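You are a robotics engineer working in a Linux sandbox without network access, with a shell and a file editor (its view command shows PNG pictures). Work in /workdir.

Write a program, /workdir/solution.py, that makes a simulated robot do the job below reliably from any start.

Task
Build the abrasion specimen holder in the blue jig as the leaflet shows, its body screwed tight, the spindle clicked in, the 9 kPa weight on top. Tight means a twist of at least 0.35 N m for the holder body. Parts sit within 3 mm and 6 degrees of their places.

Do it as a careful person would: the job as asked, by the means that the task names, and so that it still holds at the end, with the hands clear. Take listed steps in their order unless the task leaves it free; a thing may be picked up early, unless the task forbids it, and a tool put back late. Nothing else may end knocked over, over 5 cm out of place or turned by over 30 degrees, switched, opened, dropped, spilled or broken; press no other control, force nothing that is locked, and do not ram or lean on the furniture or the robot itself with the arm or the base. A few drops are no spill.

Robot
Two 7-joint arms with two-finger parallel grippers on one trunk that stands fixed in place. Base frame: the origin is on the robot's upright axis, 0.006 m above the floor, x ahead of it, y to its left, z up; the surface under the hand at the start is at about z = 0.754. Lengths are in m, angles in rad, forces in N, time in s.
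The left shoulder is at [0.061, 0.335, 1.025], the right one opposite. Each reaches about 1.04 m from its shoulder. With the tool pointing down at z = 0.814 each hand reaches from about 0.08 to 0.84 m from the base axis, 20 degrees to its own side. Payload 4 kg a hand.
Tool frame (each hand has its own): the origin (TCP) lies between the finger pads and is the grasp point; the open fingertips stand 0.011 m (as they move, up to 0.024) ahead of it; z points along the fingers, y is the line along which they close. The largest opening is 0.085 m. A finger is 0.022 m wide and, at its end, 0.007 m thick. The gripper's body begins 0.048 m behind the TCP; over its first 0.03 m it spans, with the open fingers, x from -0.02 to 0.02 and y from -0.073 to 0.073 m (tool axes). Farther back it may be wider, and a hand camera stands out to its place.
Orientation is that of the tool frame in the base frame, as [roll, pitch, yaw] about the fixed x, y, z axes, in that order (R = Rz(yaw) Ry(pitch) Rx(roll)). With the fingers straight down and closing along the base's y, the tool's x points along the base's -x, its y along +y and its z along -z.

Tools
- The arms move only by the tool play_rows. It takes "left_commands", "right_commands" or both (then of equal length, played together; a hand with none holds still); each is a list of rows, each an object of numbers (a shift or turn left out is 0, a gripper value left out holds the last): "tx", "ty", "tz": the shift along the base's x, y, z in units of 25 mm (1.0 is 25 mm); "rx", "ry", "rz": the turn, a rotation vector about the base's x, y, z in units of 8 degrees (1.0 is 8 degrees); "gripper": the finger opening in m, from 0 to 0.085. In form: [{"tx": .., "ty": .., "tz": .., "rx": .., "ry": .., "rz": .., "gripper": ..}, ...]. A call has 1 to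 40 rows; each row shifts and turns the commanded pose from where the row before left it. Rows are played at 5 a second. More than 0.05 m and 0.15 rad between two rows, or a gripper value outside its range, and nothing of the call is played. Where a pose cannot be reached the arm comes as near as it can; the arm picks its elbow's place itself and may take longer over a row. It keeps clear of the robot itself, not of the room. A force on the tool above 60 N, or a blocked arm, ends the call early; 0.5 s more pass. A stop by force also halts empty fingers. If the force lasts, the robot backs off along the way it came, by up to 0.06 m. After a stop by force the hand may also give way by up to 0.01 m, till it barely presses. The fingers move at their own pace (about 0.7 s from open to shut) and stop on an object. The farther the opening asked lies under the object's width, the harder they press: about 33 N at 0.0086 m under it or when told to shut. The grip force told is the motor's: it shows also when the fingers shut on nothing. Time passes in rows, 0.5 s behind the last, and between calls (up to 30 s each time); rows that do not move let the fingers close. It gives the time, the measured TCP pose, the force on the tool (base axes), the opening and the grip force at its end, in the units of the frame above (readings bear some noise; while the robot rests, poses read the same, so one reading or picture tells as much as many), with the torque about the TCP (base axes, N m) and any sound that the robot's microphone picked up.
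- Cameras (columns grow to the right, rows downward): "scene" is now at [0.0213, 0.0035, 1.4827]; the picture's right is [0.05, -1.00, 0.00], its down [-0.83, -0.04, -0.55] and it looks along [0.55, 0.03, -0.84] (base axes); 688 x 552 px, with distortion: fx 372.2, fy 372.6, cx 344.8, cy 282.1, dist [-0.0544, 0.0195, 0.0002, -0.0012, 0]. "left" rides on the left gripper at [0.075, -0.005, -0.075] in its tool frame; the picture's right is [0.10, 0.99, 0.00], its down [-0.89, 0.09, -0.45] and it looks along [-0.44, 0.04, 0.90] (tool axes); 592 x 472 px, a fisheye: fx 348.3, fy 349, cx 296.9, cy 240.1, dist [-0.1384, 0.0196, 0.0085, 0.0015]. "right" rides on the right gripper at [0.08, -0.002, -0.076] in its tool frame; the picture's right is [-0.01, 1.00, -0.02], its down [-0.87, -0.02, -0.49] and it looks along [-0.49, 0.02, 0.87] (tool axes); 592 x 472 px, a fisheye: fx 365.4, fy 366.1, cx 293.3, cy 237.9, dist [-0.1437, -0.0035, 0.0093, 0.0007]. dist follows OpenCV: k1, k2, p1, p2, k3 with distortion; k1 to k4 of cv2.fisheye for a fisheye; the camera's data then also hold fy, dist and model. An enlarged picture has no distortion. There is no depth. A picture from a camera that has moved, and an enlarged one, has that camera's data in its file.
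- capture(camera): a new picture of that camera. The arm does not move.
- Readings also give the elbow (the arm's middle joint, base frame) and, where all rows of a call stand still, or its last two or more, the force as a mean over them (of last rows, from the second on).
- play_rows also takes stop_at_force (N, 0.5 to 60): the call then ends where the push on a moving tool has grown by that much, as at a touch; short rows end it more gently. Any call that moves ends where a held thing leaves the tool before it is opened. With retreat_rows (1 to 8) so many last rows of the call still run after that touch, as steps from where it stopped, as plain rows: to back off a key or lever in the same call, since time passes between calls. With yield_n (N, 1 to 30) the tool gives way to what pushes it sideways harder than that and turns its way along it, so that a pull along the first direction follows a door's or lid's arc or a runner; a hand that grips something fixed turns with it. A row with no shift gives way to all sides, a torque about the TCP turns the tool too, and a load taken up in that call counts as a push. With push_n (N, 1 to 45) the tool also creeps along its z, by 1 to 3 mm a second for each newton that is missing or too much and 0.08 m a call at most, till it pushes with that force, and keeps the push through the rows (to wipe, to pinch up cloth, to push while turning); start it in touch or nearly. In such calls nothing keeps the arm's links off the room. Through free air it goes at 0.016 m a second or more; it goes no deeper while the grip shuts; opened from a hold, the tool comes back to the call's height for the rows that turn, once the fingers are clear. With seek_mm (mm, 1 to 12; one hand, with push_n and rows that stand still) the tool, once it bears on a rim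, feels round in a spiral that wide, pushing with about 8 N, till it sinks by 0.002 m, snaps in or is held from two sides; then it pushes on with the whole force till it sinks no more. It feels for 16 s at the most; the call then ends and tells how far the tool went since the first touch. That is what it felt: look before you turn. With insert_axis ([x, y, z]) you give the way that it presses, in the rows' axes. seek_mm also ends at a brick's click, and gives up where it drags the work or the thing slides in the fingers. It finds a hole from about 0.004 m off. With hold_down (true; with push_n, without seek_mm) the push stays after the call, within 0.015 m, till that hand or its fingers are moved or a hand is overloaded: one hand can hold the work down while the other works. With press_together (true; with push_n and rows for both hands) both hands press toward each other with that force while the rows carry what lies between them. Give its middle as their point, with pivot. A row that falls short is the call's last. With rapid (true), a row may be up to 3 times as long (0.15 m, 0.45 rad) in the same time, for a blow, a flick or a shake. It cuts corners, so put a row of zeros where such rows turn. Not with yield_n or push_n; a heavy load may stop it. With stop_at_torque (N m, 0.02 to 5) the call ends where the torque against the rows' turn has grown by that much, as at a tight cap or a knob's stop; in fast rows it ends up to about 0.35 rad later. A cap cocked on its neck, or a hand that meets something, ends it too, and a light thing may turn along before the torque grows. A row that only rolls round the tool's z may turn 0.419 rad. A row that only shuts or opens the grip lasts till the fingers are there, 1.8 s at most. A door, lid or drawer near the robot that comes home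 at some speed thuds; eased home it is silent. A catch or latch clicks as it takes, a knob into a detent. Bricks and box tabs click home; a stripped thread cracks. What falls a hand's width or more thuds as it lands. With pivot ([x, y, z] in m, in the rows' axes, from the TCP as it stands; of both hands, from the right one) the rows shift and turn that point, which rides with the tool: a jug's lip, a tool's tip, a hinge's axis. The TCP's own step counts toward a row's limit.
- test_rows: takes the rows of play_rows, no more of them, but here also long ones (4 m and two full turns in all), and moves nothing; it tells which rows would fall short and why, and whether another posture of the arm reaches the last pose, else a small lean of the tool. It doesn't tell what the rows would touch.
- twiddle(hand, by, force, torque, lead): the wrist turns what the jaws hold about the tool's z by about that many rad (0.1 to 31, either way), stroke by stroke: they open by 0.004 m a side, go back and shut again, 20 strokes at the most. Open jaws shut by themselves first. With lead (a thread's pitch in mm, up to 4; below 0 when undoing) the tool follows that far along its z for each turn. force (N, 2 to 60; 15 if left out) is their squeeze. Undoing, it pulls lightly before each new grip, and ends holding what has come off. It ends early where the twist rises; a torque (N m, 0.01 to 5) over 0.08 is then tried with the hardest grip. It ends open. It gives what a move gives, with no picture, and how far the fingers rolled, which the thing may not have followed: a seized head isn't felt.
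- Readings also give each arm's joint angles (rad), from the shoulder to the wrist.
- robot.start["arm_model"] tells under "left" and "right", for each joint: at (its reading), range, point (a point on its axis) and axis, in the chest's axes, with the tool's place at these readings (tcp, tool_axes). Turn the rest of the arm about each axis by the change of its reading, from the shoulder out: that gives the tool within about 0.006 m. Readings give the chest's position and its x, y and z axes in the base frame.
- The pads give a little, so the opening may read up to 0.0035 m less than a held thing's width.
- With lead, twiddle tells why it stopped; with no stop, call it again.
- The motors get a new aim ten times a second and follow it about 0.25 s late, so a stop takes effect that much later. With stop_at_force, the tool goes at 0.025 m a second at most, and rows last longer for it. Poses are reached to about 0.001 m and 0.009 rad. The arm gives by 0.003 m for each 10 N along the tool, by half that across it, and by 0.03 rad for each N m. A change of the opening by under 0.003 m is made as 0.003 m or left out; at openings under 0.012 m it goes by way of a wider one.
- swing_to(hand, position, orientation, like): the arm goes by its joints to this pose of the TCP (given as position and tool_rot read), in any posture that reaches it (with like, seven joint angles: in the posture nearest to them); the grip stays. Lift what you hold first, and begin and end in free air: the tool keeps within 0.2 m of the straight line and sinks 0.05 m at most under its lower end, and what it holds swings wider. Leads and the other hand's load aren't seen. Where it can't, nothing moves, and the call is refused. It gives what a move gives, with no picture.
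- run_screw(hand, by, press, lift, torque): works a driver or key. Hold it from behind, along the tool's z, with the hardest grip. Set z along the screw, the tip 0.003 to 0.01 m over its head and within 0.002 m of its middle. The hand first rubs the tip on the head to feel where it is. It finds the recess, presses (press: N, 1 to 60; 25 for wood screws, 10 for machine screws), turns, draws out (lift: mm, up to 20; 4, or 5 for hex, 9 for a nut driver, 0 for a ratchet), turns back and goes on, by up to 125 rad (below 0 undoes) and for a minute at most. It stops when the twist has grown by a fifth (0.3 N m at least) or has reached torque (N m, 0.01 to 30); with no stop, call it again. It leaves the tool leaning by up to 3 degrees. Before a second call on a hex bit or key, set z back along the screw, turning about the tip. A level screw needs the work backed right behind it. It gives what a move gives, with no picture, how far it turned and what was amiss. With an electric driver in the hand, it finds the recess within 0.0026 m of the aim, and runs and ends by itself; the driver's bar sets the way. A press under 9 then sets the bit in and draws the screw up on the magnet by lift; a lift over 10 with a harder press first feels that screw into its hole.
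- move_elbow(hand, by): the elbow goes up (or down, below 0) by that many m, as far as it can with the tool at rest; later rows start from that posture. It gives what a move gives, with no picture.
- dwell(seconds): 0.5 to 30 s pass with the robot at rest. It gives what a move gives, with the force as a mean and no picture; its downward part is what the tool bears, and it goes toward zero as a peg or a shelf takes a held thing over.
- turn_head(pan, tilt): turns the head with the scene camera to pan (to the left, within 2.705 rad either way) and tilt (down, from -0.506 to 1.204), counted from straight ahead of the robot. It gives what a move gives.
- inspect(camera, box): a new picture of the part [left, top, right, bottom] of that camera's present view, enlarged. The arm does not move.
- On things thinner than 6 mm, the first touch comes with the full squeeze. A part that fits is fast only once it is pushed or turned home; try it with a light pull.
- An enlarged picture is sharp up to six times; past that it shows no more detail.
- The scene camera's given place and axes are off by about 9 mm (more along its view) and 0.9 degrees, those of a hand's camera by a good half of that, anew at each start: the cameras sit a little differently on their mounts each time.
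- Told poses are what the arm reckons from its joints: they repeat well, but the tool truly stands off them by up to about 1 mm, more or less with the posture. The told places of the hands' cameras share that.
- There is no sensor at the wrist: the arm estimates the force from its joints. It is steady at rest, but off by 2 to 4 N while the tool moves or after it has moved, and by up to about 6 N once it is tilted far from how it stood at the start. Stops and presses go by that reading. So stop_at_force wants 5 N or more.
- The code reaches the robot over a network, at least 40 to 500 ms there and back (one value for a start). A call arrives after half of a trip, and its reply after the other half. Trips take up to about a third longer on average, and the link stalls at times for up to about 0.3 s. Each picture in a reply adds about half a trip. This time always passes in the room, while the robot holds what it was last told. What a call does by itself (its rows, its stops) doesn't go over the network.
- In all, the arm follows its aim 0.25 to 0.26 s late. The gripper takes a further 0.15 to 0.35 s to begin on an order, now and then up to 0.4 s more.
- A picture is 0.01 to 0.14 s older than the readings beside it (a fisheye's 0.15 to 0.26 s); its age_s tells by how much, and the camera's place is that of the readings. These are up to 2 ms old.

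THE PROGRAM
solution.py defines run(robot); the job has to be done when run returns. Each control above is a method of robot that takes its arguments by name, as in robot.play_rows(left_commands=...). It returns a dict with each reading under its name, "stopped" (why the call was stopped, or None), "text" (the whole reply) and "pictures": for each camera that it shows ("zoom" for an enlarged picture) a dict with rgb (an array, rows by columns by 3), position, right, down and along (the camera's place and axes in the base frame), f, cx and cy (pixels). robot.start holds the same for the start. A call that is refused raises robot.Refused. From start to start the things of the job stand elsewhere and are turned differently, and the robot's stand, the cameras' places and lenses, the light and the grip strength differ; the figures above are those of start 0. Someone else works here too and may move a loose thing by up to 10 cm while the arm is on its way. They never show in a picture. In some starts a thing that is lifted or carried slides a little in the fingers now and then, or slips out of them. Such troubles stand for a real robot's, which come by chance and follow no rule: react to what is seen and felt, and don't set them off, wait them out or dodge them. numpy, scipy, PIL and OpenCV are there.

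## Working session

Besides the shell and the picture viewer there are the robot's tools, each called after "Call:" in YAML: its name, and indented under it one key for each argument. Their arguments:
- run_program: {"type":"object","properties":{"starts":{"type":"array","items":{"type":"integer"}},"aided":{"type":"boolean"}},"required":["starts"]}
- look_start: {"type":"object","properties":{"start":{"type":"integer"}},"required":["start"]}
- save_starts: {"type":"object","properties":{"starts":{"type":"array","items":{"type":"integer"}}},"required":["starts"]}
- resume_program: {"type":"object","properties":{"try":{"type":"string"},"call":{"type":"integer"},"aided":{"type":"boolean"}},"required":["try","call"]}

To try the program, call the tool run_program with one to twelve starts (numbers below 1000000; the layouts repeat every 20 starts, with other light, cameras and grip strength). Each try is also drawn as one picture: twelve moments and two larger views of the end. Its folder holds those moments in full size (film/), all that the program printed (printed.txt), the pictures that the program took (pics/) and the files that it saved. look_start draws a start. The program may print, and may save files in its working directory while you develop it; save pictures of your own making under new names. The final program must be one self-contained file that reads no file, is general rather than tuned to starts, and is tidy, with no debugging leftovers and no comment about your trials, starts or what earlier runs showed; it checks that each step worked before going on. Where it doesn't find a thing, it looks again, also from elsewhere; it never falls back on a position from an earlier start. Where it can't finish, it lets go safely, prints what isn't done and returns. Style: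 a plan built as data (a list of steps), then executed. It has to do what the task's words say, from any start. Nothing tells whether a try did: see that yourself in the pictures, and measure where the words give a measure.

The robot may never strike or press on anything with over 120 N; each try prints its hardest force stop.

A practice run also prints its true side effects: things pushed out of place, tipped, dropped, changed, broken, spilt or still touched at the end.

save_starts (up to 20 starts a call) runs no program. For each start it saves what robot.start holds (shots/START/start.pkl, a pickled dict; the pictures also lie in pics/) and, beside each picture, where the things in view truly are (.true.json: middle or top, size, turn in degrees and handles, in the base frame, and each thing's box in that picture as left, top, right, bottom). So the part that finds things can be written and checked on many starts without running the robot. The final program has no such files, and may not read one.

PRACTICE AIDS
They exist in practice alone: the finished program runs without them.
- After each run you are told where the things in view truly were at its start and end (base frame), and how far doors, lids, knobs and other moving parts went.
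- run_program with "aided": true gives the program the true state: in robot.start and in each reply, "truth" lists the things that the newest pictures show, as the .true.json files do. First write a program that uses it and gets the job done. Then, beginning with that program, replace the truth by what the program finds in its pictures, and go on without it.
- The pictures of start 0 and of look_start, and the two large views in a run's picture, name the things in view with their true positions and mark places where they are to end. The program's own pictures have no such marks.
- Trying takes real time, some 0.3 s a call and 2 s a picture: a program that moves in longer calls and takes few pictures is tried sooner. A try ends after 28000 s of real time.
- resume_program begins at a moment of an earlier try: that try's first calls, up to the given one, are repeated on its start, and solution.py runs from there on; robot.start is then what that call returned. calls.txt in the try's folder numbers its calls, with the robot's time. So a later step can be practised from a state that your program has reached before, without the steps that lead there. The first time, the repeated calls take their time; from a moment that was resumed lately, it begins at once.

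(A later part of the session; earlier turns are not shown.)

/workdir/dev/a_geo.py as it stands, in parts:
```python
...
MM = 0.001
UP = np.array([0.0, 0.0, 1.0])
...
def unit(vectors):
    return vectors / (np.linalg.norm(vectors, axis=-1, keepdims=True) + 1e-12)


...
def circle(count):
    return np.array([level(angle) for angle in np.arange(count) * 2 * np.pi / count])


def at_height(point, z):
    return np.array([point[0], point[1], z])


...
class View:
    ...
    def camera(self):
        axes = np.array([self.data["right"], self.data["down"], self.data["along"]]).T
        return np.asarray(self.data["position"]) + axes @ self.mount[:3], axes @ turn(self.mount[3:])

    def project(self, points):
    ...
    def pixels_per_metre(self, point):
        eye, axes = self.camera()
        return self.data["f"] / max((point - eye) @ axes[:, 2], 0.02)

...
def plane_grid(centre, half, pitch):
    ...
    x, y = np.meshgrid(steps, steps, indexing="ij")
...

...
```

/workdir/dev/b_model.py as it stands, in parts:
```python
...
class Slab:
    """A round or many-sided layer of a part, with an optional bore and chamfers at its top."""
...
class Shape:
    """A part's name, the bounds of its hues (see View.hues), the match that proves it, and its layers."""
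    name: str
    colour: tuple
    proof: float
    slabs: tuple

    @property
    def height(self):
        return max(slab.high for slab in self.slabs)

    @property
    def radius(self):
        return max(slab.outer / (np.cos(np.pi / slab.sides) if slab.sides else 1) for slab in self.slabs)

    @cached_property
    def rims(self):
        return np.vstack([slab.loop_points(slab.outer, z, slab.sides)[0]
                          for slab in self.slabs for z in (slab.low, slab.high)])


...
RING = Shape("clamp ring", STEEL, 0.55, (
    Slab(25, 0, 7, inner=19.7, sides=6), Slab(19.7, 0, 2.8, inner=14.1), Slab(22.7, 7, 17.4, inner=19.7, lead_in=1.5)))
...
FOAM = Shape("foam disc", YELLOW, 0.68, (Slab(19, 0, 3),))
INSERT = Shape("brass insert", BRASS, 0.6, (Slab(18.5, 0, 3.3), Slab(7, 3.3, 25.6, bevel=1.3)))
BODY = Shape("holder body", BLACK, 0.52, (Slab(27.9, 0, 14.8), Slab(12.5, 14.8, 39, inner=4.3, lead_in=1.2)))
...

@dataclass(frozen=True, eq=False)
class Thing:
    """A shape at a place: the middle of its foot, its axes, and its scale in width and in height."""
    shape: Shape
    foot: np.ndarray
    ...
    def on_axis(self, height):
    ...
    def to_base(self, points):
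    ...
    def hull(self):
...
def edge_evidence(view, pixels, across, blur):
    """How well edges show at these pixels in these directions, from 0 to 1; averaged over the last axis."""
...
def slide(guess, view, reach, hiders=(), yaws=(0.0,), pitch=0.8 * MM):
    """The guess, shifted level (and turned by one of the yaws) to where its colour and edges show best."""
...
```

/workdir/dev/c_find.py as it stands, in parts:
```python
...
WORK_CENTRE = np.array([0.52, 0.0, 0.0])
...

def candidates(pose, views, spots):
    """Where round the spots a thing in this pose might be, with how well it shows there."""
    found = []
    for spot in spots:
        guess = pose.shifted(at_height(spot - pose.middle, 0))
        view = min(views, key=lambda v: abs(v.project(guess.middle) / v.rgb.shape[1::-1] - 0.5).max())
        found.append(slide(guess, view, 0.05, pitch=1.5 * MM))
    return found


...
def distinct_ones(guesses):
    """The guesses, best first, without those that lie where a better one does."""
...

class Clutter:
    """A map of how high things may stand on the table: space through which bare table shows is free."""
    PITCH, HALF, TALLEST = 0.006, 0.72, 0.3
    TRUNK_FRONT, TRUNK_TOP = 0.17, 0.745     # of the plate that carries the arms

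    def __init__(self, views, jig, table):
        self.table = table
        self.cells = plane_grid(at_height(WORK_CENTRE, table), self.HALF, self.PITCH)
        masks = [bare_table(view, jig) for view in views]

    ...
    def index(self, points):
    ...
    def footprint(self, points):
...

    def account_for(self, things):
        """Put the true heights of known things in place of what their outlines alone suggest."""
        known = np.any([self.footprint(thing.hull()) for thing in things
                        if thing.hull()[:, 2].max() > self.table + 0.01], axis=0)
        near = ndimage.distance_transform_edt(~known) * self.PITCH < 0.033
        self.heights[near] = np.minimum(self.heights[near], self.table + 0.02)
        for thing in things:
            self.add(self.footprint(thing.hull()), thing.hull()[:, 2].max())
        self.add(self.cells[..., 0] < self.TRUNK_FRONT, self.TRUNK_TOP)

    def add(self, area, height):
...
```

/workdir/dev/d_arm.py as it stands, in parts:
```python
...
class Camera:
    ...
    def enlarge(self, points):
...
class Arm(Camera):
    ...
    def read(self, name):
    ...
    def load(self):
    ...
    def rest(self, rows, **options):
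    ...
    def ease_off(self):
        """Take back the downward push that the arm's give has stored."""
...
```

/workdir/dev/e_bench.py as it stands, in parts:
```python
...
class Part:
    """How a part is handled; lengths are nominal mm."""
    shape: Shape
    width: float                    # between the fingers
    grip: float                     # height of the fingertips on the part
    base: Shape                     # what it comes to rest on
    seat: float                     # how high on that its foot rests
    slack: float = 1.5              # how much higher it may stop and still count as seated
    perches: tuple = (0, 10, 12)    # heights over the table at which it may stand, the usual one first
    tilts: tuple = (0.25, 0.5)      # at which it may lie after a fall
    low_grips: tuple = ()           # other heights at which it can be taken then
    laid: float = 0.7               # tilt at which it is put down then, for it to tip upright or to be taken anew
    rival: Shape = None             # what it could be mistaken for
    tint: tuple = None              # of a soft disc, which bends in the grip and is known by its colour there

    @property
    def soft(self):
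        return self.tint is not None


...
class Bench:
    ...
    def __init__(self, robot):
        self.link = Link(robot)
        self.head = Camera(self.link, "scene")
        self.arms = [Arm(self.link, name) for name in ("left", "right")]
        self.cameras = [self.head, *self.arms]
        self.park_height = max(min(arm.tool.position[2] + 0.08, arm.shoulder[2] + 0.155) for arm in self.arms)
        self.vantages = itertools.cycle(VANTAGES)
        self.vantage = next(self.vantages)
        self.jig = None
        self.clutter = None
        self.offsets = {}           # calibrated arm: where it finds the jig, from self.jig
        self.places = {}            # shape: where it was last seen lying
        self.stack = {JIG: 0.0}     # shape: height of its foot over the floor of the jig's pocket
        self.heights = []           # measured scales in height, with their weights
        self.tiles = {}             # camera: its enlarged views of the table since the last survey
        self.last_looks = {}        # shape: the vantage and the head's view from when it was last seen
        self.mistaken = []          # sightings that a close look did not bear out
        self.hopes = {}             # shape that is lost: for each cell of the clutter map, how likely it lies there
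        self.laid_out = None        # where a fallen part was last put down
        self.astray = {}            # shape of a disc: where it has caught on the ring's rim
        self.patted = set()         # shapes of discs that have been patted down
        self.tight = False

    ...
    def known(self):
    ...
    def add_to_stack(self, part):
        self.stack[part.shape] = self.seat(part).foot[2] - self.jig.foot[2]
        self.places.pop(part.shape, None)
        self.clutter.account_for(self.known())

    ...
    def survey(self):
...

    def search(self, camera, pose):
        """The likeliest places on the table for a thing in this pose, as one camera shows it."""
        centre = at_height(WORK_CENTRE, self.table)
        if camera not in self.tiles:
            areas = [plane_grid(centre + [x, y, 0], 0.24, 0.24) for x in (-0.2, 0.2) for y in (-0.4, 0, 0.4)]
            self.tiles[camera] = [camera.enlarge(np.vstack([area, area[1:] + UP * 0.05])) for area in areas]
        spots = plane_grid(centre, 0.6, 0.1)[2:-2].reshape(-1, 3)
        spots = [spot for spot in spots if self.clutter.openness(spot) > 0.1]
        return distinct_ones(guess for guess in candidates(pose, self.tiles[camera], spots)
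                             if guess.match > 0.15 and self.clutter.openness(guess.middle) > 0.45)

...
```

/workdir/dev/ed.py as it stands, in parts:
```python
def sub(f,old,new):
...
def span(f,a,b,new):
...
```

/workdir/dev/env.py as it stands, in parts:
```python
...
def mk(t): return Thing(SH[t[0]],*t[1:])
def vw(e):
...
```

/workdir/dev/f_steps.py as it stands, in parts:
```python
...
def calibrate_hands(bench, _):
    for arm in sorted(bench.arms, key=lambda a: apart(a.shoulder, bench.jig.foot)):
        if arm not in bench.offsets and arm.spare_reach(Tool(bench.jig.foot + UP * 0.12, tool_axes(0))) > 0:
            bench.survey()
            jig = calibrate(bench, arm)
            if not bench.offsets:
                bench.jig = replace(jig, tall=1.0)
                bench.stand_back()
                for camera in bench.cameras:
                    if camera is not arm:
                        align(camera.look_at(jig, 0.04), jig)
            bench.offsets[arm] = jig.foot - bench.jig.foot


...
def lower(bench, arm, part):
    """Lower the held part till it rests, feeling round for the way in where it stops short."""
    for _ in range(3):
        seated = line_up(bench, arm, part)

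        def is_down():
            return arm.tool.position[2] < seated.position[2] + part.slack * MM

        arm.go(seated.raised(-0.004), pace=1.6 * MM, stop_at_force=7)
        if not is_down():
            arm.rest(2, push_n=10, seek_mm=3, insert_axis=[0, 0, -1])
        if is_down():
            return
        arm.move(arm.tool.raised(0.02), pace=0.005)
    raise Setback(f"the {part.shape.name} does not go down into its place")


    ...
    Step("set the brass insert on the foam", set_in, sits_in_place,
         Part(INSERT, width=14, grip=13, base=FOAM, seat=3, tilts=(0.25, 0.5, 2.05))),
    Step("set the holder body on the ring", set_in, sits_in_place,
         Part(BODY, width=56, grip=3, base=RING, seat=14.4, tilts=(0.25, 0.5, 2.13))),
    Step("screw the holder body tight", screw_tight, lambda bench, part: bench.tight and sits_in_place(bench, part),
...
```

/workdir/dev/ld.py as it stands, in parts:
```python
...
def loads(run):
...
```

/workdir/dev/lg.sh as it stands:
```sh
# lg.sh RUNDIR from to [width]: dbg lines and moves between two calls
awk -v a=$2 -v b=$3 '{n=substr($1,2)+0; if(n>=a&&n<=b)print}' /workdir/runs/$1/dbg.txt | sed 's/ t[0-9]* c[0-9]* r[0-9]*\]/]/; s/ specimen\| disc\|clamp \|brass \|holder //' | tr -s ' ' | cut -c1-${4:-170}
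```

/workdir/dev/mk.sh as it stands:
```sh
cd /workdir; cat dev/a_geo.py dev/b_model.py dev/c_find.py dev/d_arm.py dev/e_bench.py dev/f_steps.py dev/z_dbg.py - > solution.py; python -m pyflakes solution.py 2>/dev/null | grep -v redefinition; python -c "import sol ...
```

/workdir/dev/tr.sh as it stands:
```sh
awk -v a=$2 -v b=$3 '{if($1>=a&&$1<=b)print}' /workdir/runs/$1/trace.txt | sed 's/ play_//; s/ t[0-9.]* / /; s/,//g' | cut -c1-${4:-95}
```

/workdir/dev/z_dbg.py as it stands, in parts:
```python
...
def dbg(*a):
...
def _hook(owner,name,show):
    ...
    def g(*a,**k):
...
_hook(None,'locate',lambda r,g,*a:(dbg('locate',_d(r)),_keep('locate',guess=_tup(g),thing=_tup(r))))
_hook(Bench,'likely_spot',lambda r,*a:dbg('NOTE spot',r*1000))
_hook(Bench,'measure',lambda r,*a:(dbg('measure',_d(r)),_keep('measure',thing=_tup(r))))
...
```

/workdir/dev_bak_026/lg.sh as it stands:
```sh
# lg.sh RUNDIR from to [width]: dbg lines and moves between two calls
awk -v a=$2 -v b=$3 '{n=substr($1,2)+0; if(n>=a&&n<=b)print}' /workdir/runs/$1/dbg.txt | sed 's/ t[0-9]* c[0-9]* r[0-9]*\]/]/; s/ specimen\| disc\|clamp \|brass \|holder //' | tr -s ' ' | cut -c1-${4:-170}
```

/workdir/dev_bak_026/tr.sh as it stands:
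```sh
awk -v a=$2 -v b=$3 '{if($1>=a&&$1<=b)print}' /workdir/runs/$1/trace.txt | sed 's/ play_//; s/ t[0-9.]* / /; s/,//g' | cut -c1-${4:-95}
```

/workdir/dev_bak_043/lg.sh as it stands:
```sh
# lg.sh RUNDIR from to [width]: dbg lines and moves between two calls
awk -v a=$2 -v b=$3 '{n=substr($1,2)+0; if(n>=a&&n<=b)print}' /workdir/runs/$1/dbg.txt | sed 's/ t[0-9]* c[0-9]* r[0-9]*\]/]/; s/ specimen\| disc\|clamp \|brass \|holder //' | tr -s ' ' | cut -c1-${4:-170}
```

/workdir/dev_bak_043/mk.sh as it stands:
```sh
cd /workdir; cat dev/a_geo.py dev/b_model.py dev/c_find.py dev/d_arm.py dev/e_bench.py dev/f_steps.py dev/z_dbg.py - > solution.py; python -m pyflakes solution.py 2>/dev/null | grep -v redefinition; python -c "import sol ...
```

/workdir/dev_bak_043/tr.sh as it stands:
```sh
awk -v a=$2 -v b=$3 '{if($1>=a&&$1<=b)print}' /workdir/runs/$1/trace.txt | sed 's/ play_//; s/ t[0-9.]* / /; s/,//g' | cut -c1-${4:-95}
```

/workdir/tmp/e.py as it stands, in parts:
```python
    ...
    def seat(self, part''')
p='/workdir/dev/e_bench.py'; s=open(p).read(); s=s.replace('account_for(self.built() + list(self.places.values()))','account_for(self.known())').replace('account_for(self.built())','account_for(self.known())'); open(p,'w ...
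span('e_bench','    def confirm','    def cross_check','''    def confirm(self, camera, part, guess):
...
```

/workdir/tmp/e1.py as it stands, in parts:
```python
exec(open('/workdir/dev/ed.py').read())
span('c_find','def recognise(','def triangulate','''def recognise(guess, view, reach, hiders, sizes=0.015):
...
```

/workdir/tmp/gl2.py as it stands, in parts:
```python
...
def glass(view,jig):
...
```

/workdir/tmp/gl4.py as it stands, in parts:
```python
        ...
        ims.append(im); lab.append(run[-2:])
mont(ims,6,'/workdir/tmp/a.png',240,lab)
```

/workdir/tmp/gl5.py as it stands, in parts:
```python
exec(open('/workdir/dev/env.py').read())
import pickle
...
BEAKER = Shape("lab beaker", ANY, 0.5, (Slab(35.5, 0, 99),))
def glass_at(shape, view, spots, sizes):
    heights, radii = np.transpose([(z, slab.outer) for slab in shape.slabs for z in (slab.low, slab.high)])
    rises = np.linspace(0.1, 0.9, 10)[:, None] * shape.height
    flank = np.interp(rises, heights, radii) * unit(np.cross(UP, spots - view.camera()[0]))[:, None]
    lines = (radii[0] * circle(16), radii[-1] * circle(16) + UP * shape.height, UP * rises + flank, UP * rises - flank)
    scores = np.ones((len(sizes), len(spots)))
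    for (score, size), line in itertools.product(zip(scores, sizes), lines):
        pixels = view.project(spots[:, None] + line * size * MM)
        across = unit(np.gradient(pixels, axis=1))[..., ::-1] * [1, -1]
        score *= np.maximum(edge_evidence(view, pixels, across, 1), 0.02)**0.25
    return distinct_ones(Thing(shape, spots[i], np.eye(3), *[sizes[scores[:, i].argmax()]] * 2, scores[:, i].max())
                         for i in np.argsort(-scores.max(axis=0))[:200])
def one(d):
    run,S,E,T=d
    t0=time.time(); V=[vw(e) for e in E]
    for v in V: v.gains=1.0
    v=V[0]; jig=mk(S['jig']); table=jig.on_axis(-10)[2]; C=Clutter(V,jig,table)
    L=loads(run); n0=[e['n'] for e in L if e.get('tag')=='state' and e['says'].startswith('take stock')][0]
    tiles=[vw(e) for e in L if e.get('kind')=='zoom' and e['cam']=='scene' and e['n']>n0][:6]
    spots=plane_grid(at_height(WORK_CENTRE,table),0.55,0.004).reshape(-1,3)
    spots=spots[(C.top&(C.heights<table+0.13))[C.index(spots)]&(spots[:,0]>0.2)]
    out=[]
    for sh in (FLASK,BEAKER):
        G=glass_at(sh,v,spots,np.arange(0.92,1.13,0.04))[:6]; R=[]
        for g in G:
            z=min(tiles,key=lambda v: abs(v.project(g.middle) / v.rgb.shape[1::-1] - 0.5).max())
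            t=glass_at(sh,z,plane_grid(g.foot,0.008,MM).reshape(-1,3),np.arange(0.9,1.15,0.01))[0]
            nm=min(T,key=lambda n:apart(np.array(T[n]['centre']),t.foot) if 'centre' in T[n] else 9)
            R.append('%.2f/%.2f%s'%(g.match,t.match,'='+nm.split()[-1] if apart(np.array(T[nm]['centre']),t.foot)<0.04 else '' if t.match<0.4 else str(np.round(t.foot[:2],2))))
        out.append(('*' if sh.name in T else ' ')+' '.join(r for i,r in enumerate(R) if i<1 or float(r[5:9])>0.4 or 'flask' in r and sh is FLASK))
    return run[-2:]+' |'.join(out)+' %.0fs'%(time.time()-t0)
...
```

```bash
cd /workdir && cat dev/ed.py dev/env.py dev/res.py dev/sum.sh && cp -r dev dev_bak_044 && python - <<'EOF'
exec(open('dev/ed.py').read())
sub('f_steps',"Part(BODY, width=56, grip=3, base=RING, seat=14.4, tilts","Part(BODY, width=56, grip=3, base=RING, seat=14.4, slack=2.4, tilts")
sub('f_steps',"Part(INSERT, width=14, grip=13, base=FOAM, seat=3, tilts","Part(INSERT, width=14, grip=13, base=FOAM, seat=3, press=22, tilts")
sub('e_bench',"    perches: tuple = (0, 10, 12) ","    press: float = 0.0              # N with which it flattens what it comes to rest on, where it stops short\n    perches: tuple = (0, 10, 12) ")
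sub('f_steps',"""        if not is_down():
            arm.rest(2, push_n=10, seek_mm=3""","""        if part.press and not is_down():
            arm.rest(8, push_n=part.press, insert_axis=[0, 0, -1])
            arm.ease_off()
        if not is_down():
            arm.rest(2, push_n=10, seek_mm=3""")
sub('b_model',"""    @cached_property
    def rims(self):""","""    def radius_at(self, heights):
        \"\"\"The outer radius, running straight from layer to layer.\"\"\"
        return np.interp(heights, *np.transpose([(z, slab.outer) for slab in self.slabs for z in (slab.low, slab.high)]))

    @cached_property
    def rims(self):""")
sub('b_model',"""

@dataclass(frozen=True, eq=False)
class Thing:""","""FLASK = Shape("glass flask", None, 0.62, (Slab(40, 0, 2), Slab(15.5, 100, 137), Slab(17, 137, 139)))
BEAKER = Shape("glass beaker", None, 0.62, (Slab(35.5, 0, 99),))


@dataclass(frozen=True, eq=False)
class Thing:""")
sub('c_find',"""class Clutter:
""","""def glass_at(shape, view, spots, sizes):
    \"\"\"Clear vessels on the spots, best first; all that shows of one is its foot, its lip and its two flanks.\"\"\"
    rises = np.linspace(0.1, 0.9, 10)[:, None] * shape.height
    flank = shape.radius_at(rises) * unit(np.cross(UP, spots - view.camera()[0]))[:, None]
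    lines = [shape.radius_at(z) * circle(16) + UP * z for z in (0, shape.height)]
    lines += [UP * rises + flank, UP * rises - flank]
    scores = np.ones((len(sizes), len(spots)))
    for (score, size), line in itertools.product(zip(scores, sizes), lines):
        pixels = view.project(spots[:, None] + line * size * MM)
        across = unit(np.gradient(pixels, axis=1))[..., ::-1] * [1, -1]
        score *= np.maximum(edge_evidence(view, pixels, across, 1), 0.02)**0.25
    sizes, scores = sizes[scores.argmax(axis=0)], scores.max(axis=0)
    return distinct_ones(Thing(shape, spots[i], np.eye(3), sizes[i], sizes[i], scores[i])
                         for i in np.argsort(-scores)[:200])


class Clutter:
""")
sub('c_find',"    def account_for(self, things):","    def account_for(self, things, glassware):")
sub('c_find',"""        self.add(self.cells[..., 0] < self.TRUNK_FRONT""","""        for glass, share in itertools.product(glassware, np.arange(8) / 8):
            radius = glass.shape.radius_at(share * glass.shape.height)
            self.add(self.footprint(glass.to_base(radius * circle(16))),
                     glass.on_axis((share + 1 / 8) * glass.shape.height)[2] + 5 * MM)
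        self.add(self.cells[..., 0] < self.TRUNK_FRONT""")
s=open('dev/e_bench.py').read().replace("self.clutter.account_for(self.known())","self.clutter.account_for(self.known(), self.glassware)"); open('dev/e_bench.py','w').write(s)
sub('e_bench',"        self.offsets = {} ","        self.glassware = []         # clear vessels, which the clutter map would take for bare table\n        self.offsets = {} ")
span('e_bench',"    def search(self, camera, pose):","        spots = [spot for spot in spots if self.clutter.openness",'''    def tiles_of(self, camera):
        """Enlarged views that cover the table; they are kept till the hands next stand back."""
        if camera not in self.tiles:
            centre = at_height(WORK_CENTRE, self.table)
            areas = [plane_grid(centre + [x, y, 0], 0.24, 0.24) for x in (-0.2, 0.2) for y in (-0.4, 0, 0.4)]
            self.tiles[camera] = [camera.enlarge(np.vstack([area, area[1:] + UP * 0.05])) for area in areas]
        return self.tiles[camera]

    def find_glassware(self):
        """Put clear vessels on the clutter map."""
        spots = plane_grid(at_height(WORK_CENTRE, self.table), 0.55, 4 * MM).reshape(-1, 3)
        possible = self.clutter.top & (self.clutter.heights < self.table + 0.17)
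        spots = spots[possible[self.clutter.index(spots)] & (spots[:, 0] > 0.2)]
        found = []
        for shape in (FLASK, BEAKER):
            for guess in glass_at(shape, self.head.wide, spots, np.arange(0.92, 1.13, 0.04))[:8]:
                near = plane_grid(guess.foot, 8 * MM, MM).reshape(-1, 3)
                view = most_central(self.tiles_of(self.head), guess.middle)
                found += glass_at(shape, view, near, np.arange(0.9, 1.15, 0.01))[:1]
        self.glassware = [glass for glass in found if glass.proven]
        self.clutter.account_for(self.known(), self.glassware)

    def search(self, camera, pose):
        """The likeliest places on the table for a thing in this pose, as one camera shows it."""
        spots = plane_grid(at_height(WORK_CENTRE, self.table), 0.6, 0.1)[2:-2].reshape(-1, 3)
''')
sub('e_bench',"candidates(pose, self.tiles[camera], spots)","candidates(pose, self.tiles_of(camera), spots)")
sub('c_find',"""        view = min(views, key=lambda v: abs(v.project(guess.middle) / v.rgb.shape[1::-1] - 0.5).max())
        found.append(slide(guess, view, 0.05, pitch=1.5 * MM))""","""        found.append(slide(guess, most_central(views, guess.middle), 0.05, pitch=1.5 * MM))""")
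sub('c_find',"def candidates(pose","""def most_central(views, point):
    return min(views, key=lambda view: abs(view.project(point) / view.rgb.shape[1::-1] - 0.5).max())


def candidates(pose""")
EOF
grep -n "def search" -A8 dev/e_bench.py
```

```text
def sub(f,old,new):
    p=f'/workdir/dev/{f}.py'; s=open(p).read(); assert s.count(old)==1,(f,s.count(old),old[:60]); open(p,'w').write(s.replace(old,new))
def span(f,a,b,new):
    p=f'/workdir/dev/{f}.py'; s=open(p).read(); i=s.index(a); j=s.index(b,i+1) if b else len(s); open(p,'w').write(s[:i]+new+s[j:])
for f in ('ld','a_geo','b_model','c_find','d_arm','e_bench','f_steps'): exec(compile(open(f'/workdir/dev/{f}.py').read(),f,'exec'))
import time,glob
NAMES={'clamp ring':RING,'cloth specimen':CLOTH,'foam disc':FOAM,'brass insert':INSERT,'holder body':BODY,'holder spindle':SPINDLE,'thin loading weight':WEIGHT}
def survey_data(s):
    run=glob.glob(f'/workdir/runs/01[23]_start{s}')[0].split('/')[-1]
    L=loads(run); T=pickle.load(open(f'/workdir/runs/{run}/truth.pkl','rb'))
    M={c:np.zeros(6) for c in('scene','left','right')}
    V=[View(e['pic'],M[e['cam']]) for e in L]
    return V,T,M
def aligned(s):
    V,T,M=survey_data(s); m,j=pickle.load(open('/workdir/tmp/al.pkl','rb'))[s]
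    for c in M: M[c][:]=m[c]
    return V,T,Thing(JIG,*j)
def true_thing(T,n,jig):
    t=T[n]; return Thing(NAMES.get(n,WEIGHT),at_height(t['centre'],t['foot_top_z'][0]),turn(UP*np.radians(t['yaw'])),jig.wide,jig.tall)
SH={s.name:s for s in (JIG,RING,CLOTH,FOAM,INSERT,BODY,SPINDLE,WEIGHT)}
def mk(t): return Thing(SH[t[0]],*t[1:])
def vw(e):
    s=e['state']; c=e['cam']
    tool=None if c=='scene' else Tool(np.array(s[c+'_position']),Rotation.from_euler('xyz',s[c+'_tool_rot']).as_matrix(),s[c+'_grip_width'])
    return View(e['pic'],e['mount'].copy(),tool,e.get('gains',1.0))
def tr(e): return {t['name']:t for t in e['state'].get('truth') or []}
# python dev/res.py NSTEPS RUN.. | sh dev/mk.sh ; picks run by camera focal length and step by robot time
import sys,pickle,base64
exec(open('/workdir/dev/ld.py').read())
D=[]
for run in sys.argv[2:]:
    L=loads(run); t=0; S=[]
    for e in L:
        if 'pic' in e: t=e['state']['t']
        if e.get('tag')=='state':
            P=[x for x in L if x.get('kind')=='scene']; p=dict(([x for x in P if x['n']>e['n']]+P[-1:])[0]['pic']); p['rgb']=cv2.imencode('.jpg',p['rgb'],[1,95])[1]
            S.append((t,e['says'],e['bench'],p))
    D.append((p,S))
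print(f'''
import base64 as _b64
_D=_pk.loads(_b64.b64decode({base64.b64encode(pickle.dumps(D))!r}))
def run(robot):
    f=robot.capture(camera='scene')['pictures']['scene']['f']; _N[0]+=1
    p,S=min(_D,key=lambda d:abs(d[0]['f']-f))
    _,says,S,p=[s for s in S if s[0]<=robot.start['t']+0.01][-1]; p['rgb']=cv2.imdecode(p['rgb'],1)
    bench,steps=resume(robot,S,says,p)
    if steps[0].do is lay_in and steps[0].check(bench,steps[0].part): bench.add_to_stack(steps.pop(0).part)
    for step in steps[:{sys.argv[1]}]:
        if not carry_out(step,bench): print('FAILED',step.says); break
''')
for d in /workdir/runs/$1_start*; do echo "## $(basename $d) $(tail -1 $d/dbg.txt | cut -d']' -f1)"; grep "SETBACK\|inhand True\|out of reach\|left the tool\|heard\|seek\|lean -\?0\.[1-9]\|NOTE\|STRIKES" $d/dbg.txt | sed 's/ c[0-9]* r[0-9]*\]/]/' | sed "s/ specimen\| disc\|clamp \|brass \|holder \|between the fingers\|'//g" | cut -c1-${3:-190} | head -${2:-12}; done
278:    def search(self, camera, pose):
279-        """The likeliest places on the table for a thing in this pose, as one camera shows it."""
280-        spots = plane_grid(at_height(WORK_CENTRE, self.table), 0.6, 0.1)[2:-2].reshape(-1, 3)
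281-        spots = [spot for spot in spots if self.clutter.openness(spot) > 0.1]
282-        return distinct_ones(guess for guess in candidates(pose, self.tiles_of(camera), spots)
283-                             if guess.match > 0.15 and self.clutter.openness(guess.middle) > 0.45)
284-
285-    def likely_spot(self, shape):
286-        """Where to look for a lost thing next: near its last place, above all where something new has turned up."""
```

```bash
cd /workdir && python - <<'EOF'
exec(open('dev/ed.py').read())
sub('f_steps',"""            bench.survey()
            jig = calibrate""","""            bench.survey()
            bench.find_glassware()
            jig = calibrate""")
sub('f_steps',"""    bench.survey()
    for part in dict.fromkeys""","""    bench.survey()
    bench.find_glassware()
    for part in dict.fromkeys""")
sub('z_dbg',"_hook(Bench,'likely_spot'","_hook(Bench,'find_glassware',lambda r,b:b.glassware and dbg('NOTE glass',['%s %.2f %s'%(g.shape.name[6:],g.match,np.round(g.foot[:2],3)) for g in b.glassware]))\n_hook(Bench,'likely_spot'")
EOF
python dev/res.py 3 043_start61 | sh dev/mk.sh; sh dev/lg.sh 043_start61 215 300 170 | grep -v "confirm\|locate\|cross"
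```

```text
[231] check True foam m0.44 at [492.2 -94.3 704.3] tilt 0.0 w0.958 t1.025 off [-1.86 0.9 -0.26]
[231] == set the insert on the foam
[238] grasp right roll -1.13 lean 0.00 at 19 awk 0.28 
[243] measure insert m0.82 at [ 494.9 -222.1 689.9] tilt 0.0 w0.956 t1.028
[243] grasp right roll -0.78 lean 0.00 at 19 awk 0.28 
[252] inhand False insert m0.80 at [ 495.4 -221.3 709.9] tilt 0.1 w0.956 t1.028 held [ 0.16 0.15 38.01] near 0.80 wide 0.66 open 0.0133 33.0
[255] inhand False insert m0.77 at [494.4 -94.3 737.8] tilt 0.2 w0.956 t1.028 held [-0.07 -0.14 38.02] near 0.77 wide 0.76 open 0.0133 32.3
[263] call {'stop_at_force': 7} ['stopped in row 8 (right hand): force']
[264] call {'push_n': 10, 'seek_mm': 3, 'insert_axis': [0, 0, -1]} ['the right tool went since the first touch: [0.0012, -0.0021, -0.0037]']
[268] inhand True insert m0.52 at [ 509. -100.2 745. ] tilt 11.0 w0.956 t1.028 held [16.63 0.1 30.64] near 0.42 wide 0.52 open 0.0133 32.5
[270] SETBACK the insert is not seen between the fingers ['set_in', 'lower', 'line_up', 'see_in_hand']
[274] call {'stop_at_force': 7} ['stopped in row 12 (right hand): force']
[274] release [-1.0, 0.8, 0.5] 0.0133
[285] check False insert m0.38 at [493.3 -96.4 708.5] tilt 0.7 w0.958 t1.026 off [-0.56 -1.27 0.87]
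[292] grasp right roll -1.50 lean -0.00 at 19 awk 0.25 
[297] measure insert m0.82 at [ 484.5 -213. 689.7] tilt 0.0 w0.959 t1.024
[297] grasp right roll -1.67 lean -0.00 at 19 awk 0.26 
```

Call:
resume_program:
  try: "043_start61"
  call: 231
  aided: true

```text
start 61: the program ran to its end; ended at 518 s after 116 calls; force stops 0; side effects: none; picture: runs/045_start61/film.png
truly, at the start (base frame, m): clamp ring middle [0.603, -0.068, 0.699], turned -11.0 degrees; cloth specimen middle [0.49, 0.122, 0.715], turned -85.0 degrees; foam disc middle [0.485, 0.183, 0.716], turned -85.0 degrees; brass insert middle [0.494, -0.222, 0.703], turned -42.0 degrees; thin loading weight middle [0.427, -0.06, 0.701], turned 118.0 degrees; holder body middle [0.392, 0.211, 0.71], turned 109.0 degrees; holder spindle middle [0.51, 0.064, 0.755], turned -109.0 degrees; label middle [0.56, 0.423, 0.763], turned -101.0 degrees; leaflet middle [0.802, -0.182, 0.819], turned -112.0 degrees; thick loading weight middle [0.35, -0.326, 0.705], turned -70.0 degrees; disc stand middle [0.489, 0.133, 0.705], turned -85.0 degrees; reagent jar middle [0.656, 0.118, 0.753], turned -123.0 degrees; label feeder middle [0.601, 0.415, 0.726], turned -101.0 degrees
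truly, at the end (base frame, m): clamp ring middle [0.493, -0.095, 0.709], turned 17.0 degrees; brass insert middle [0.493, -0.095, 0.721], turned -35.0 degrees; thin loading weight middle [0.427, -0.06, 0.701], turned 118.0 degrees; holder body middle [0.493, -0.095, 0.731], turned -166.0 degrees; holder spindle middle [0.51, 0.064, 0.755], turned -109.0 degrees; disc stand middle [0.489, 0.133, 0.705], turned -85.0 degrees; reagent jar middle [0.656, 0.118, 0.753], turned -123.0 degrees; thick loading weight middle [0.35, -0.326, 0.705], turned -70.0 degrees; leaflet middle [0.802, -0.182, 0.819], turned -112.0 degrees
truly, parts that move: blue mailer right inner wall turns from 90 (shut) to 0 (open) degrees: 0 at the start, 0 to 0 on the way, 0 at the end; blue mailer right wall top turns from 90 (shut) to 0 (open) degrees: 0 at the start, 0 to 0 on the way, 0 at the end
```

```bash
cd /workdir && sh dev/lg.sh 045_start61 0 300 170 | grep -v "confirm\|locate\|cross"; sh dev/tr.sh 045_start61 36 44 150
```

```text
[10] == set the insert on the foam
[14] grasp right roll -1.13 lean 0.00 at 19 awk 0.28 
[19] measure insert m0.81 at [ 494.9 -222.1 690. ] tilt 0.0 w0.956 t1.025 err [ 0.9 -0.1 0.1] ttilt 0 h0.027
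[19] grasp right roll -0.78 lean 0.00 at 19 awk 0.28 
[30] inhand False insert m0.81 at [ 494.4 -222.1 710.4] tilt 0.1 w0.956 t1.025 err [ 0.4 -0.1 -0.4] ttilt 0 h0.027 held [-0.53 -0.07 37.56] near 0.81 wide 0.76 open 0.013
[33] inhand False insert m0.76 at [494.3 -95. 737.5] tilt 0.1 w0.956 t1.025 err [ 0.3 0. -0.3] ttilt 0 h0.027 held [ 0.04 -0.02 37.67] near 0.76 wide 0.72 open 0.0133 33.
[41] call {'stop_at_force': 7} ['stopped in row 12 (right hand): force']
[41] lowered [0.15 0.1 0.5 ] [-0.7, 0.5, 0.3]
[41] release [-0.7, 0.5, 0.3] 0.0133
[44] check True insert m0.86 at [493.6 -95. 707.9] tilt 0.2 w0.958 t1.025 err [ 0.6 0. -0. ] ttilt 0 h0.027 off [-0.44 0.21 0.23]
[44] == set the body on the ring
[51] grasp left roll 0.35 lean 0.00 at 5 awk 0.25 
[55] measure body m0.74 at [393.1 211. 689.7] tilt 0.0 w0.960 t1.045 err [1.1 0. 0.1] ttilt 0 h0.04
[55] grasp left roll 0.35 lean 0.00 at 5 awk 0.24 
[65] inhand False body m0.66 at [392.8 211.4 709.9] tilt 0.5 w0.960 t1.045 err [0.8 0.2 0.2] ttilt 0 h0.04 held [-0.25 -0.12 23.25] near 0.66 wide 0.65 open 0.0532 30.1
[69] inhand False body m0.67 at [493.1 -94.6 753.9] tilt 0.5 w0.960 t1.045 err [-0.1 -0.6 0.3] ttilt 1 h0.04 held [-0.15 -0.14 23.1 ] near 0.67 wide 0.68 open 0.0532 30.0
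[72] call {'stop_at_force': 7} ['stopped in row 19 (left hand): force']
[72] lowered [-0.07 -0.06 1.58] [0.9, -1.6, 2.0]
[72] release [0.9, -1.6, 2.0] 0.0532
[75] check True body m0.66 at [493.2 -95. 716.2] tilt 0.1 w0.958 t1.033 err [ 0.1 0. -0.6] ttilt 0 h0.04 off [-0.89 0.2 1.21]
[75] == screw the body tight
[75] sector left roll 2.60 sweep 5.20 cost 0.20
[75] sector right roll 2.60 sweep 5.20 cost 0.17
[81] spin -5.2 (False, -5.2011853071795855) 0.07 31.4
[86] spin -5.2 (False, -5.2011853071795855) -0.09 33.5
[91] spin -5.2 (False, -5.194185307179586) -0.14 29.9
[96] spin -5.2 (False, -5.1961853071795865) -0.1 31.8
[101] call {'stop_at_torque': 0.5} ['stopped in row 6 (left hand): the torque grew by the amount asked']
[101] spin -5.2 (True, -1.9289999999999998) -0.05 35.2
[106] call {'stop_at_torque': 0.75} ['stopped in row 8 (left hand): the torque grew by the amount asked']
[106] spin -1.0 (True, -0.20800000000000018) -0.1 28.8
[111] call {'stop_at_torque': 0.55} ['stopped in row 3 (left hand): the torque grew by the amount asked']
[111] spin -0.5 (True, -0.03300000000000036) 0.03 32.2
[116] check True body m0.73 at [492.8 -94.6 711.1] tilt 0.1 w0.958 t1.033 err [-0.2 0.4 0.2] ttilt 0 h0.04 off [-1.22 0.6 0.41]
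36 r 2 [494.5 -95.8 759.6] [-3.136 -0.007 -0.356] F [0.0 0.6 0.0] g 0.0133 q [0.12 0.9 -0.61 1.68 0.7 0.78 -1.42]
37 r 2 [493.3 -96.0 759.5] [-3.136 -0.007 -0.356] F [-0.9 0.6 -0.1] g 0.0133 q [0.13 0.9 -0.61 1.68 0.7 0.78 -1.42]
38 r 2 [493.2 -94.8 759.2] [-3.136 -0.007 -0.356] F [-1.2 0.2 -0.4] g 0.0133 q [0.13 0.9 -0.61 1.68 0.7 0.78 -1.42]
39 r 2 [494.6 -94.9 760.5] [-3.136 -0.007 -0.356] F [-0.7 -0.5 -1.2] g 0.0133 q [0.13 0.9 -0.61 1.68 0.7 0.78 -1.42]
40 r 2 [493.7 -95.2 759.9] [-3.136 -0.007 -0.356] F [0.1 0.3 -1.4] g 0.0133 q [0.13 0.9 -0.61 1.68 0.7 0.78 -1.42]
41 r 14 [493.8 -95.2 745.8] [-3.136 -0.007 -0.356] F [-0.7 0.5 0.3] g 0.0133 q [0.14 0.92 -0.59 1.68 0.71 0.75 -1.43]
42 r 2 [493.8 -95.2 745.8] [-3.136 -0.007 -0.356] F [-0.8 0.5 -0.3] g 0.0292 q [0.14 0.92 -0.59 1.68 0.71 0.75 -1.43]
43 r 6 [493.7 -95.2 796.0] [-3.136 -0.007 -0.356] F [0.4 -0.6 -0.5] g 0.0292 q [0.11 0.84 -0.64 1.66 0.63 0.85 -1.38]
```

```bash
cd /workdir && cat > tmp/wl.py <<'EOF'
exec(open('/workdir/dev/env.py').read())
runs={}
for d in sorted(glob.glob('/workdir/runs/0*_start*')):
    r=d.split('/')[-1]
    if int(r[:3]) in (19,30,31,43,17): runs.setdefault(int(r.split('start')[1])%20,[]).append(r)
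W=[];Lf=[]
import json
for lay in sorted(runs):
    for r in runs[lay][::-1]:
        try: L=loads(r)
        except Exception as e: continue
        M=[e for e in L if e.get('tag')=='measure' and e['thing'][0].startswith('9')]
        if not M: continue
        t=mk(M[-1]['thing']); e=[x for x in L if 'pic' in x and x['n']<=M[-1]['n']][-1]; v=vw(e)
        p=v.project(t.hull()); lo=np.maximum(p.min(0),0).astype(int); hi=p.max(0).astype(int)
        im=cv2.resize(v.rgb[lo[1]:hi[1],lo[0]:hi[0]],(170,170)); cv2.putText(im,str(lay),(2,14),0,0.5,(255,0,0),1); W.append(im)
        T=json.load(open(glob.glob(f'/workdir/shots/{lay}/pics/*scene.true.json')[0]))
        T=T if isinstance(T,list) else T.get('things',T)
        c=[x for x in T if x['name']=='leaflet']
        if c:
            c=np.array(c[0].get('centre',c[0].get('middle')))
            n0=[x['n'] for x in L if x.get('tag')=='state' and x['says'].startswith('take stock')][0]
            tiles=[vw(x) for x in L if x.get('kind')=='zoom' and x['cam']=='scene' and x['n']>n0][:6]
            z=most_central(tiles,c); q=z.project(c).astype(int); h=int(0.13*z.pixels_per_metre(c))
            im=cv2.resize(cv2.getRectSubPix(z.rgb,(2*h,int(1.4*h)),tuple(map(float,q))),(330,230)); cv2.putText(im,str(lay),(2,14),0,0.5,(255,0,0),1); Lf.append(im)
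        break
def grid(I,c):
    I=I+[np.zeros_like(I[0])]*(-len(I)%c); return np.vstack([np.hstack(I[i:i+c]) for i in range(0,len(I),c)])
cv2.imwrite('tmp/a.png',grid(W,7)[...,::-1]); cv2.imwrite('tmp/b.png',grid(Lf,5)[...,::-1]); print(len(W),len(Lf),sorted(runs))
EOF
python tmp/wl.py
```

```text
20 14 [0, 1, 2, 3, 4, 5, 6, 7, 8, 9, 10, 11, 12, 13, 14, 15, 16, 17, 18, 19]
```

View /workdir/tmp/a.png

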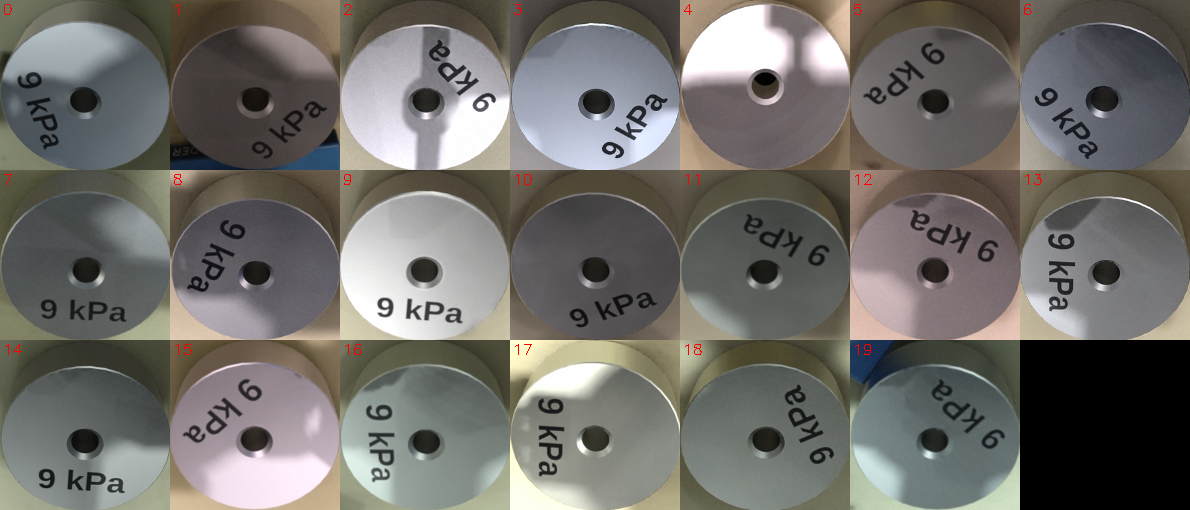

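View /workdir/tmp/b.png

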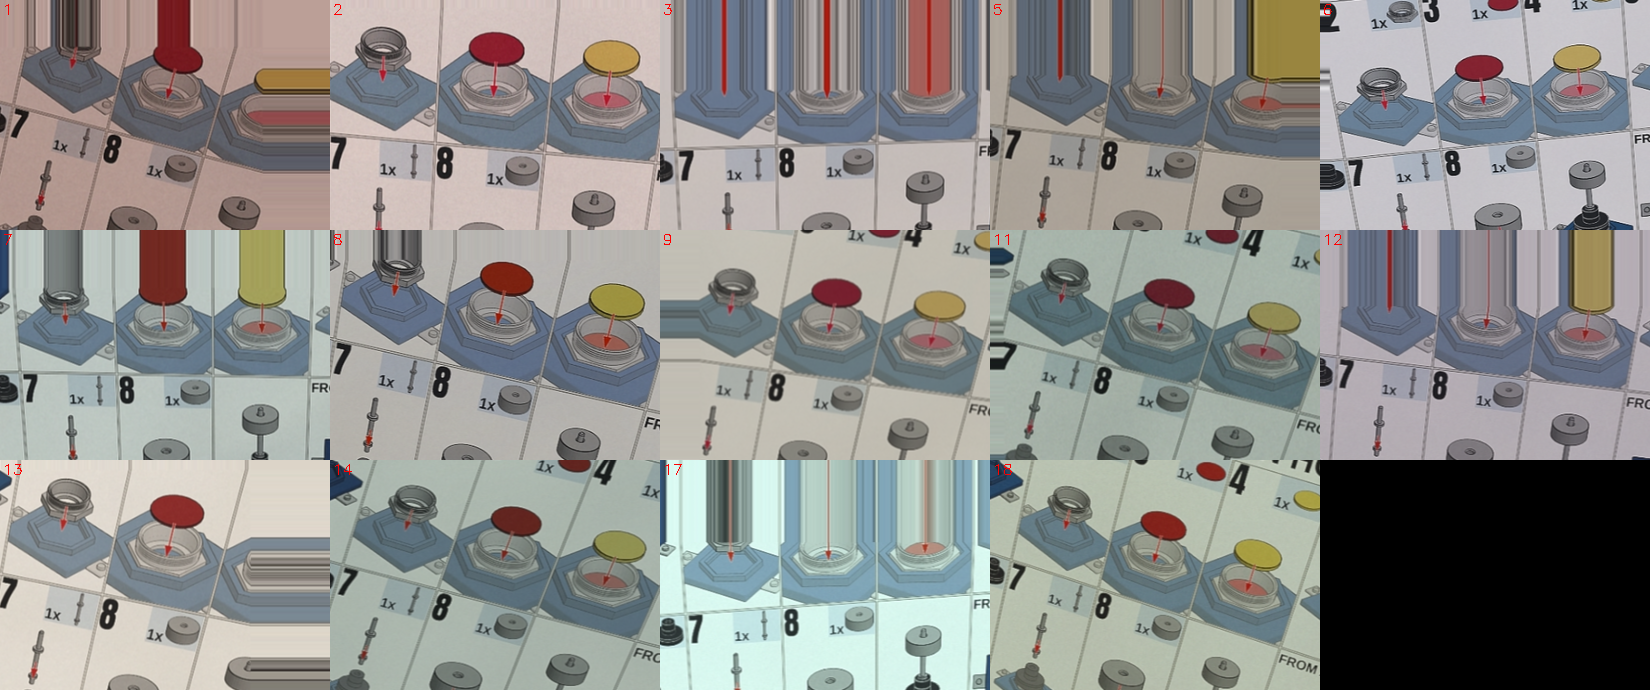

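```bash
cd /workdir && ls -d runs/*_start{4,24,44}; grep -n "kPa" runs/031_start44/dbg.txt | cut -c1-200 | tail -22; grep -n "kPa" runs/019_start24/dbg.txt | cut -c1-200 | tail -6
```

```text
runs/004_start4
runs/012_start24
runs/019_start24
runs/031_start44
23:[69 t84 c13 r102] confirm scene g0.83 9 kPa weight m0.87 at [655.2 236.  755.8] tilt 0.0 w1.025 t0.976 err [-0.8 -1.  -1. ] ttilt 0 h0.021
24:[70 t84 c13 r103] cross 9 kPa weight m0.87 at [656.9 236.7 753.4] tilt 0.0 w1.026 t0.976 err [ 0.9 -0.3 -3.4] ttilt 0 h0.021 [0.81, 0.26, 0.22, 0.11, 0.11]
129:[402 t659 c28 r768] == put the 9 kPa weight on the spindle
130:[409 t667 c28 r776] confirm scene g0.87 9 kPa weight m0.88 at [657.4 236.8 753.4] tilt 0.0 w1.029 t0.975 err [ 1.4 -0.2 -3.4] ttilt 0 h0.021
132:[413 t677 c29 r782] locate 9 kPa weight m0.86 at [655.5 237.  756.2] tilt 0.9 w1.023 t0.998 err [-0.7  0.  -0.3] ttilt 0 h0.021
133:[413 t677 c29 r783] measure 9 kPa weight m0.81 at [655.2 237.1 755.6] tilt 0.1 w1.021 t1.018 err [-0.9  0.1 -0.7] ttilt 0 h0.021
135:[424 t694 c30 r796] inhand False 9 kPa weight m0.84 at [655.  237.  775.7] tilt 1.2 w1.021 t1.018 err [-0.3  1.   0.3] ttilt 0 h0.021 held [-5.54  0.26 26.8 ] near 0.74 wide 0.84 open 0.0572 28.5
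138:[435 t716 c30 r814] check False 9 kPa weight m0.34 at [ 713.  -123.5  873. ] tilt 0.2 w1.026 t1.015 err [  63.  -363.4  116.7] ttilt 180 h0.021 off [ 0.08 -0.33  0.03]
139:[441 t724 c30 r822] confirm scene g0.81 9 kPa weight m0.85 at [648.9 239.3 755.6] tilt 0.1 w1.022 t1.032 err [-1.1 -0.7 -0.5] ttilt 180 h0.021
141:[445 t734 c31 r828] locate 9 kPa weight m0.88 at [650.2 240.9 756.4] tilt 0.9 w1.021 t1.004 err [ 0.   0.9 -0. ] ttilt 180 h0.021
142:[445 t734 c31 r828] measure 9 kPa weight m0.83 at [649.9 240.9 755.7] tilt 0.1 w1.021 t1.028 err [-0.2  0.9 -0.5] ttilt 180 h0.021
144:[455 t749 c32 r839] inhand False 9 kPa weight m0.84 at [650.3 240.9 776.3] tilt 1.6 w1.021 t1.028 err [0.  0.8 0.1] ttilt 179 h0.021 held [-5.83  0.24 27.24] near 0.79 wide 0.84 open 0.0563 25.8
145:[459 t758 c33 r848] inhand False 9 kPa weight m0.87 at [ 712.9 -122.7  927.3] tilt 0.6 w1.021 t1.028 err [-0.1  1.2  0.1] ttilt 179 h0.021 held [-5.17  0.16 26.4 ] near 0.76 wide 0.87 open 0.0563 
148:[469 t778 c33 r879] check True 9 kPa weight m0.85 at [ 712.9 -123.   873. ] tilt 0.7 w1.026 t1.017 err [-0.2  1.   0.7] ttilt 180 h0.021 off [-0.08  0.08 -0.02]
121:[428 t665 c27 r893] confirm scene g0.88 9 kPa weight m0.89 at [652.3 236.  756.1] tilt 0.0 w1.032 t1.033 err [-3.7 -1.  -0.1] ttilt 0 h0.021
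123:[434 t676 c27 r902] locate 9 kPa weight m0.78 at [656.3 236.7 756. ] tilt 0.5 w1.025 t1.022 err [ 0.3 -0.4 -0.3] ttilt 0 h0.021
124:[434 t676 c27 r902] measure 9 kPa weight m0.76 at [656.3 236.6 755.9] tilt 0.1 w1.021 t1.026 err [ 0.3 -0.4 -0.3] ttilt 0 h0.021
125:[442 t687 c28 r912] inhand False 9 kPa weight m0.81 at [655.9 236.1 775.7] tilt 0.1 w1.021 t1.026 err [-0.1  0.1 -0.5] ttilt 0 h0.021 held [-8.56  0.17 25.38] near 0.81 wide 0.84 open 0.0571 30.0
126:[446 t695 c28 r923] inhand False 9 kPa weight m0.87 at [ 712.8 -123.8  926. ] tilt 0.2 w1.021 t1.026 err [-0.2 -0.8 -0.3] ttilt 0 h0.021 held [-8.55  0.17 25.33] near 0.87 wide 0.87 open 0.0571 29
129:[451 t707 c29 r949] check True 9 kPa weight m0.82 at [ 713.7 -124.   872.7] tilt 0.3 w1.028 t1.018 err [ 0.7 -1.   0.4] ttilt 0 h0.021 off [ 0.26  0.18 -1.19]
```

```bash
cd /workdir; cat > dev/final.sh <<'EOF'
cd /workdir; cat dev/a_geo.py dev/b_model.py dev/c_find.py dev/d_arm.py dev/e_bench.py dev/f_steps.py | python -c "import sys; print(sys.stdin.read().rstrip())" > solution.py; python -m pyflakes solution.py; python -c "import solution"; awk 'length>120{print FILENAME": "FNR": "$0}' solution.py; wc -l solution.py
EOF
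sh dev/final.sh; python - <<'EOF'
import re,ast
s=open('/workdir/solution.py').read()
t=ast.parse(s)
names=set()
for n in ast.walk(t):
    if isinstance(n,(ast.FunctionDef,ast.ClassDef)): names.add(n.name)
    if isinstance(n,ast.Attribute) and isinstance(n.ctx,ast.Store): names.add(n.attr)
    if isinstance(n,ast.Name) and isinstance(n.ctx,ast.Store): names.add(n.id)
    if isinstance(n,ast.arg): names.add(n.arg)
print([n for n in names if len(re.findall(r'\b'+n+r'\b',s))<2])
EOF
```

```text
solution.py: 255:         return np.interp(heights, *np.transpose([(z, slab.outer) for slab in self.slabs for z in (slab.low, slab.high)]))
solution.py: 1129:         self.jig = replace(self.jig, tall=np.average([h[0] for h in self.heights], weights=[h[1] for h in self.heights]))
solution.py: 1174:         inside, close, near = (np.clip(self.clutter.depth(hull, margin) + 0.005, 0, 0.03) for margin in (0, 0.012, 0.024))
solution.py: 1382:             doubts = sum(wrong.shape is part.shape and apart(wrong.middle, thing.middle) < 0.015 for wrong in self.mistaken)
solution.py: 1665:     _, pose = bench.easiest(arm, [Tool(ring.foot, tool_axes(h), 2 * seat.radius).over(ring, 0.8 * MM) for h in headings])
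solution.py: 1705:     poses = [bench.grasp_pose(part, thing, bearing(thing.foot - arm.shoulder) + roll) for roll in np.arange(-2.6, 2.65, 0.1)]
1850 solution.py
['run']
python3.13: No module named pyflakes
```

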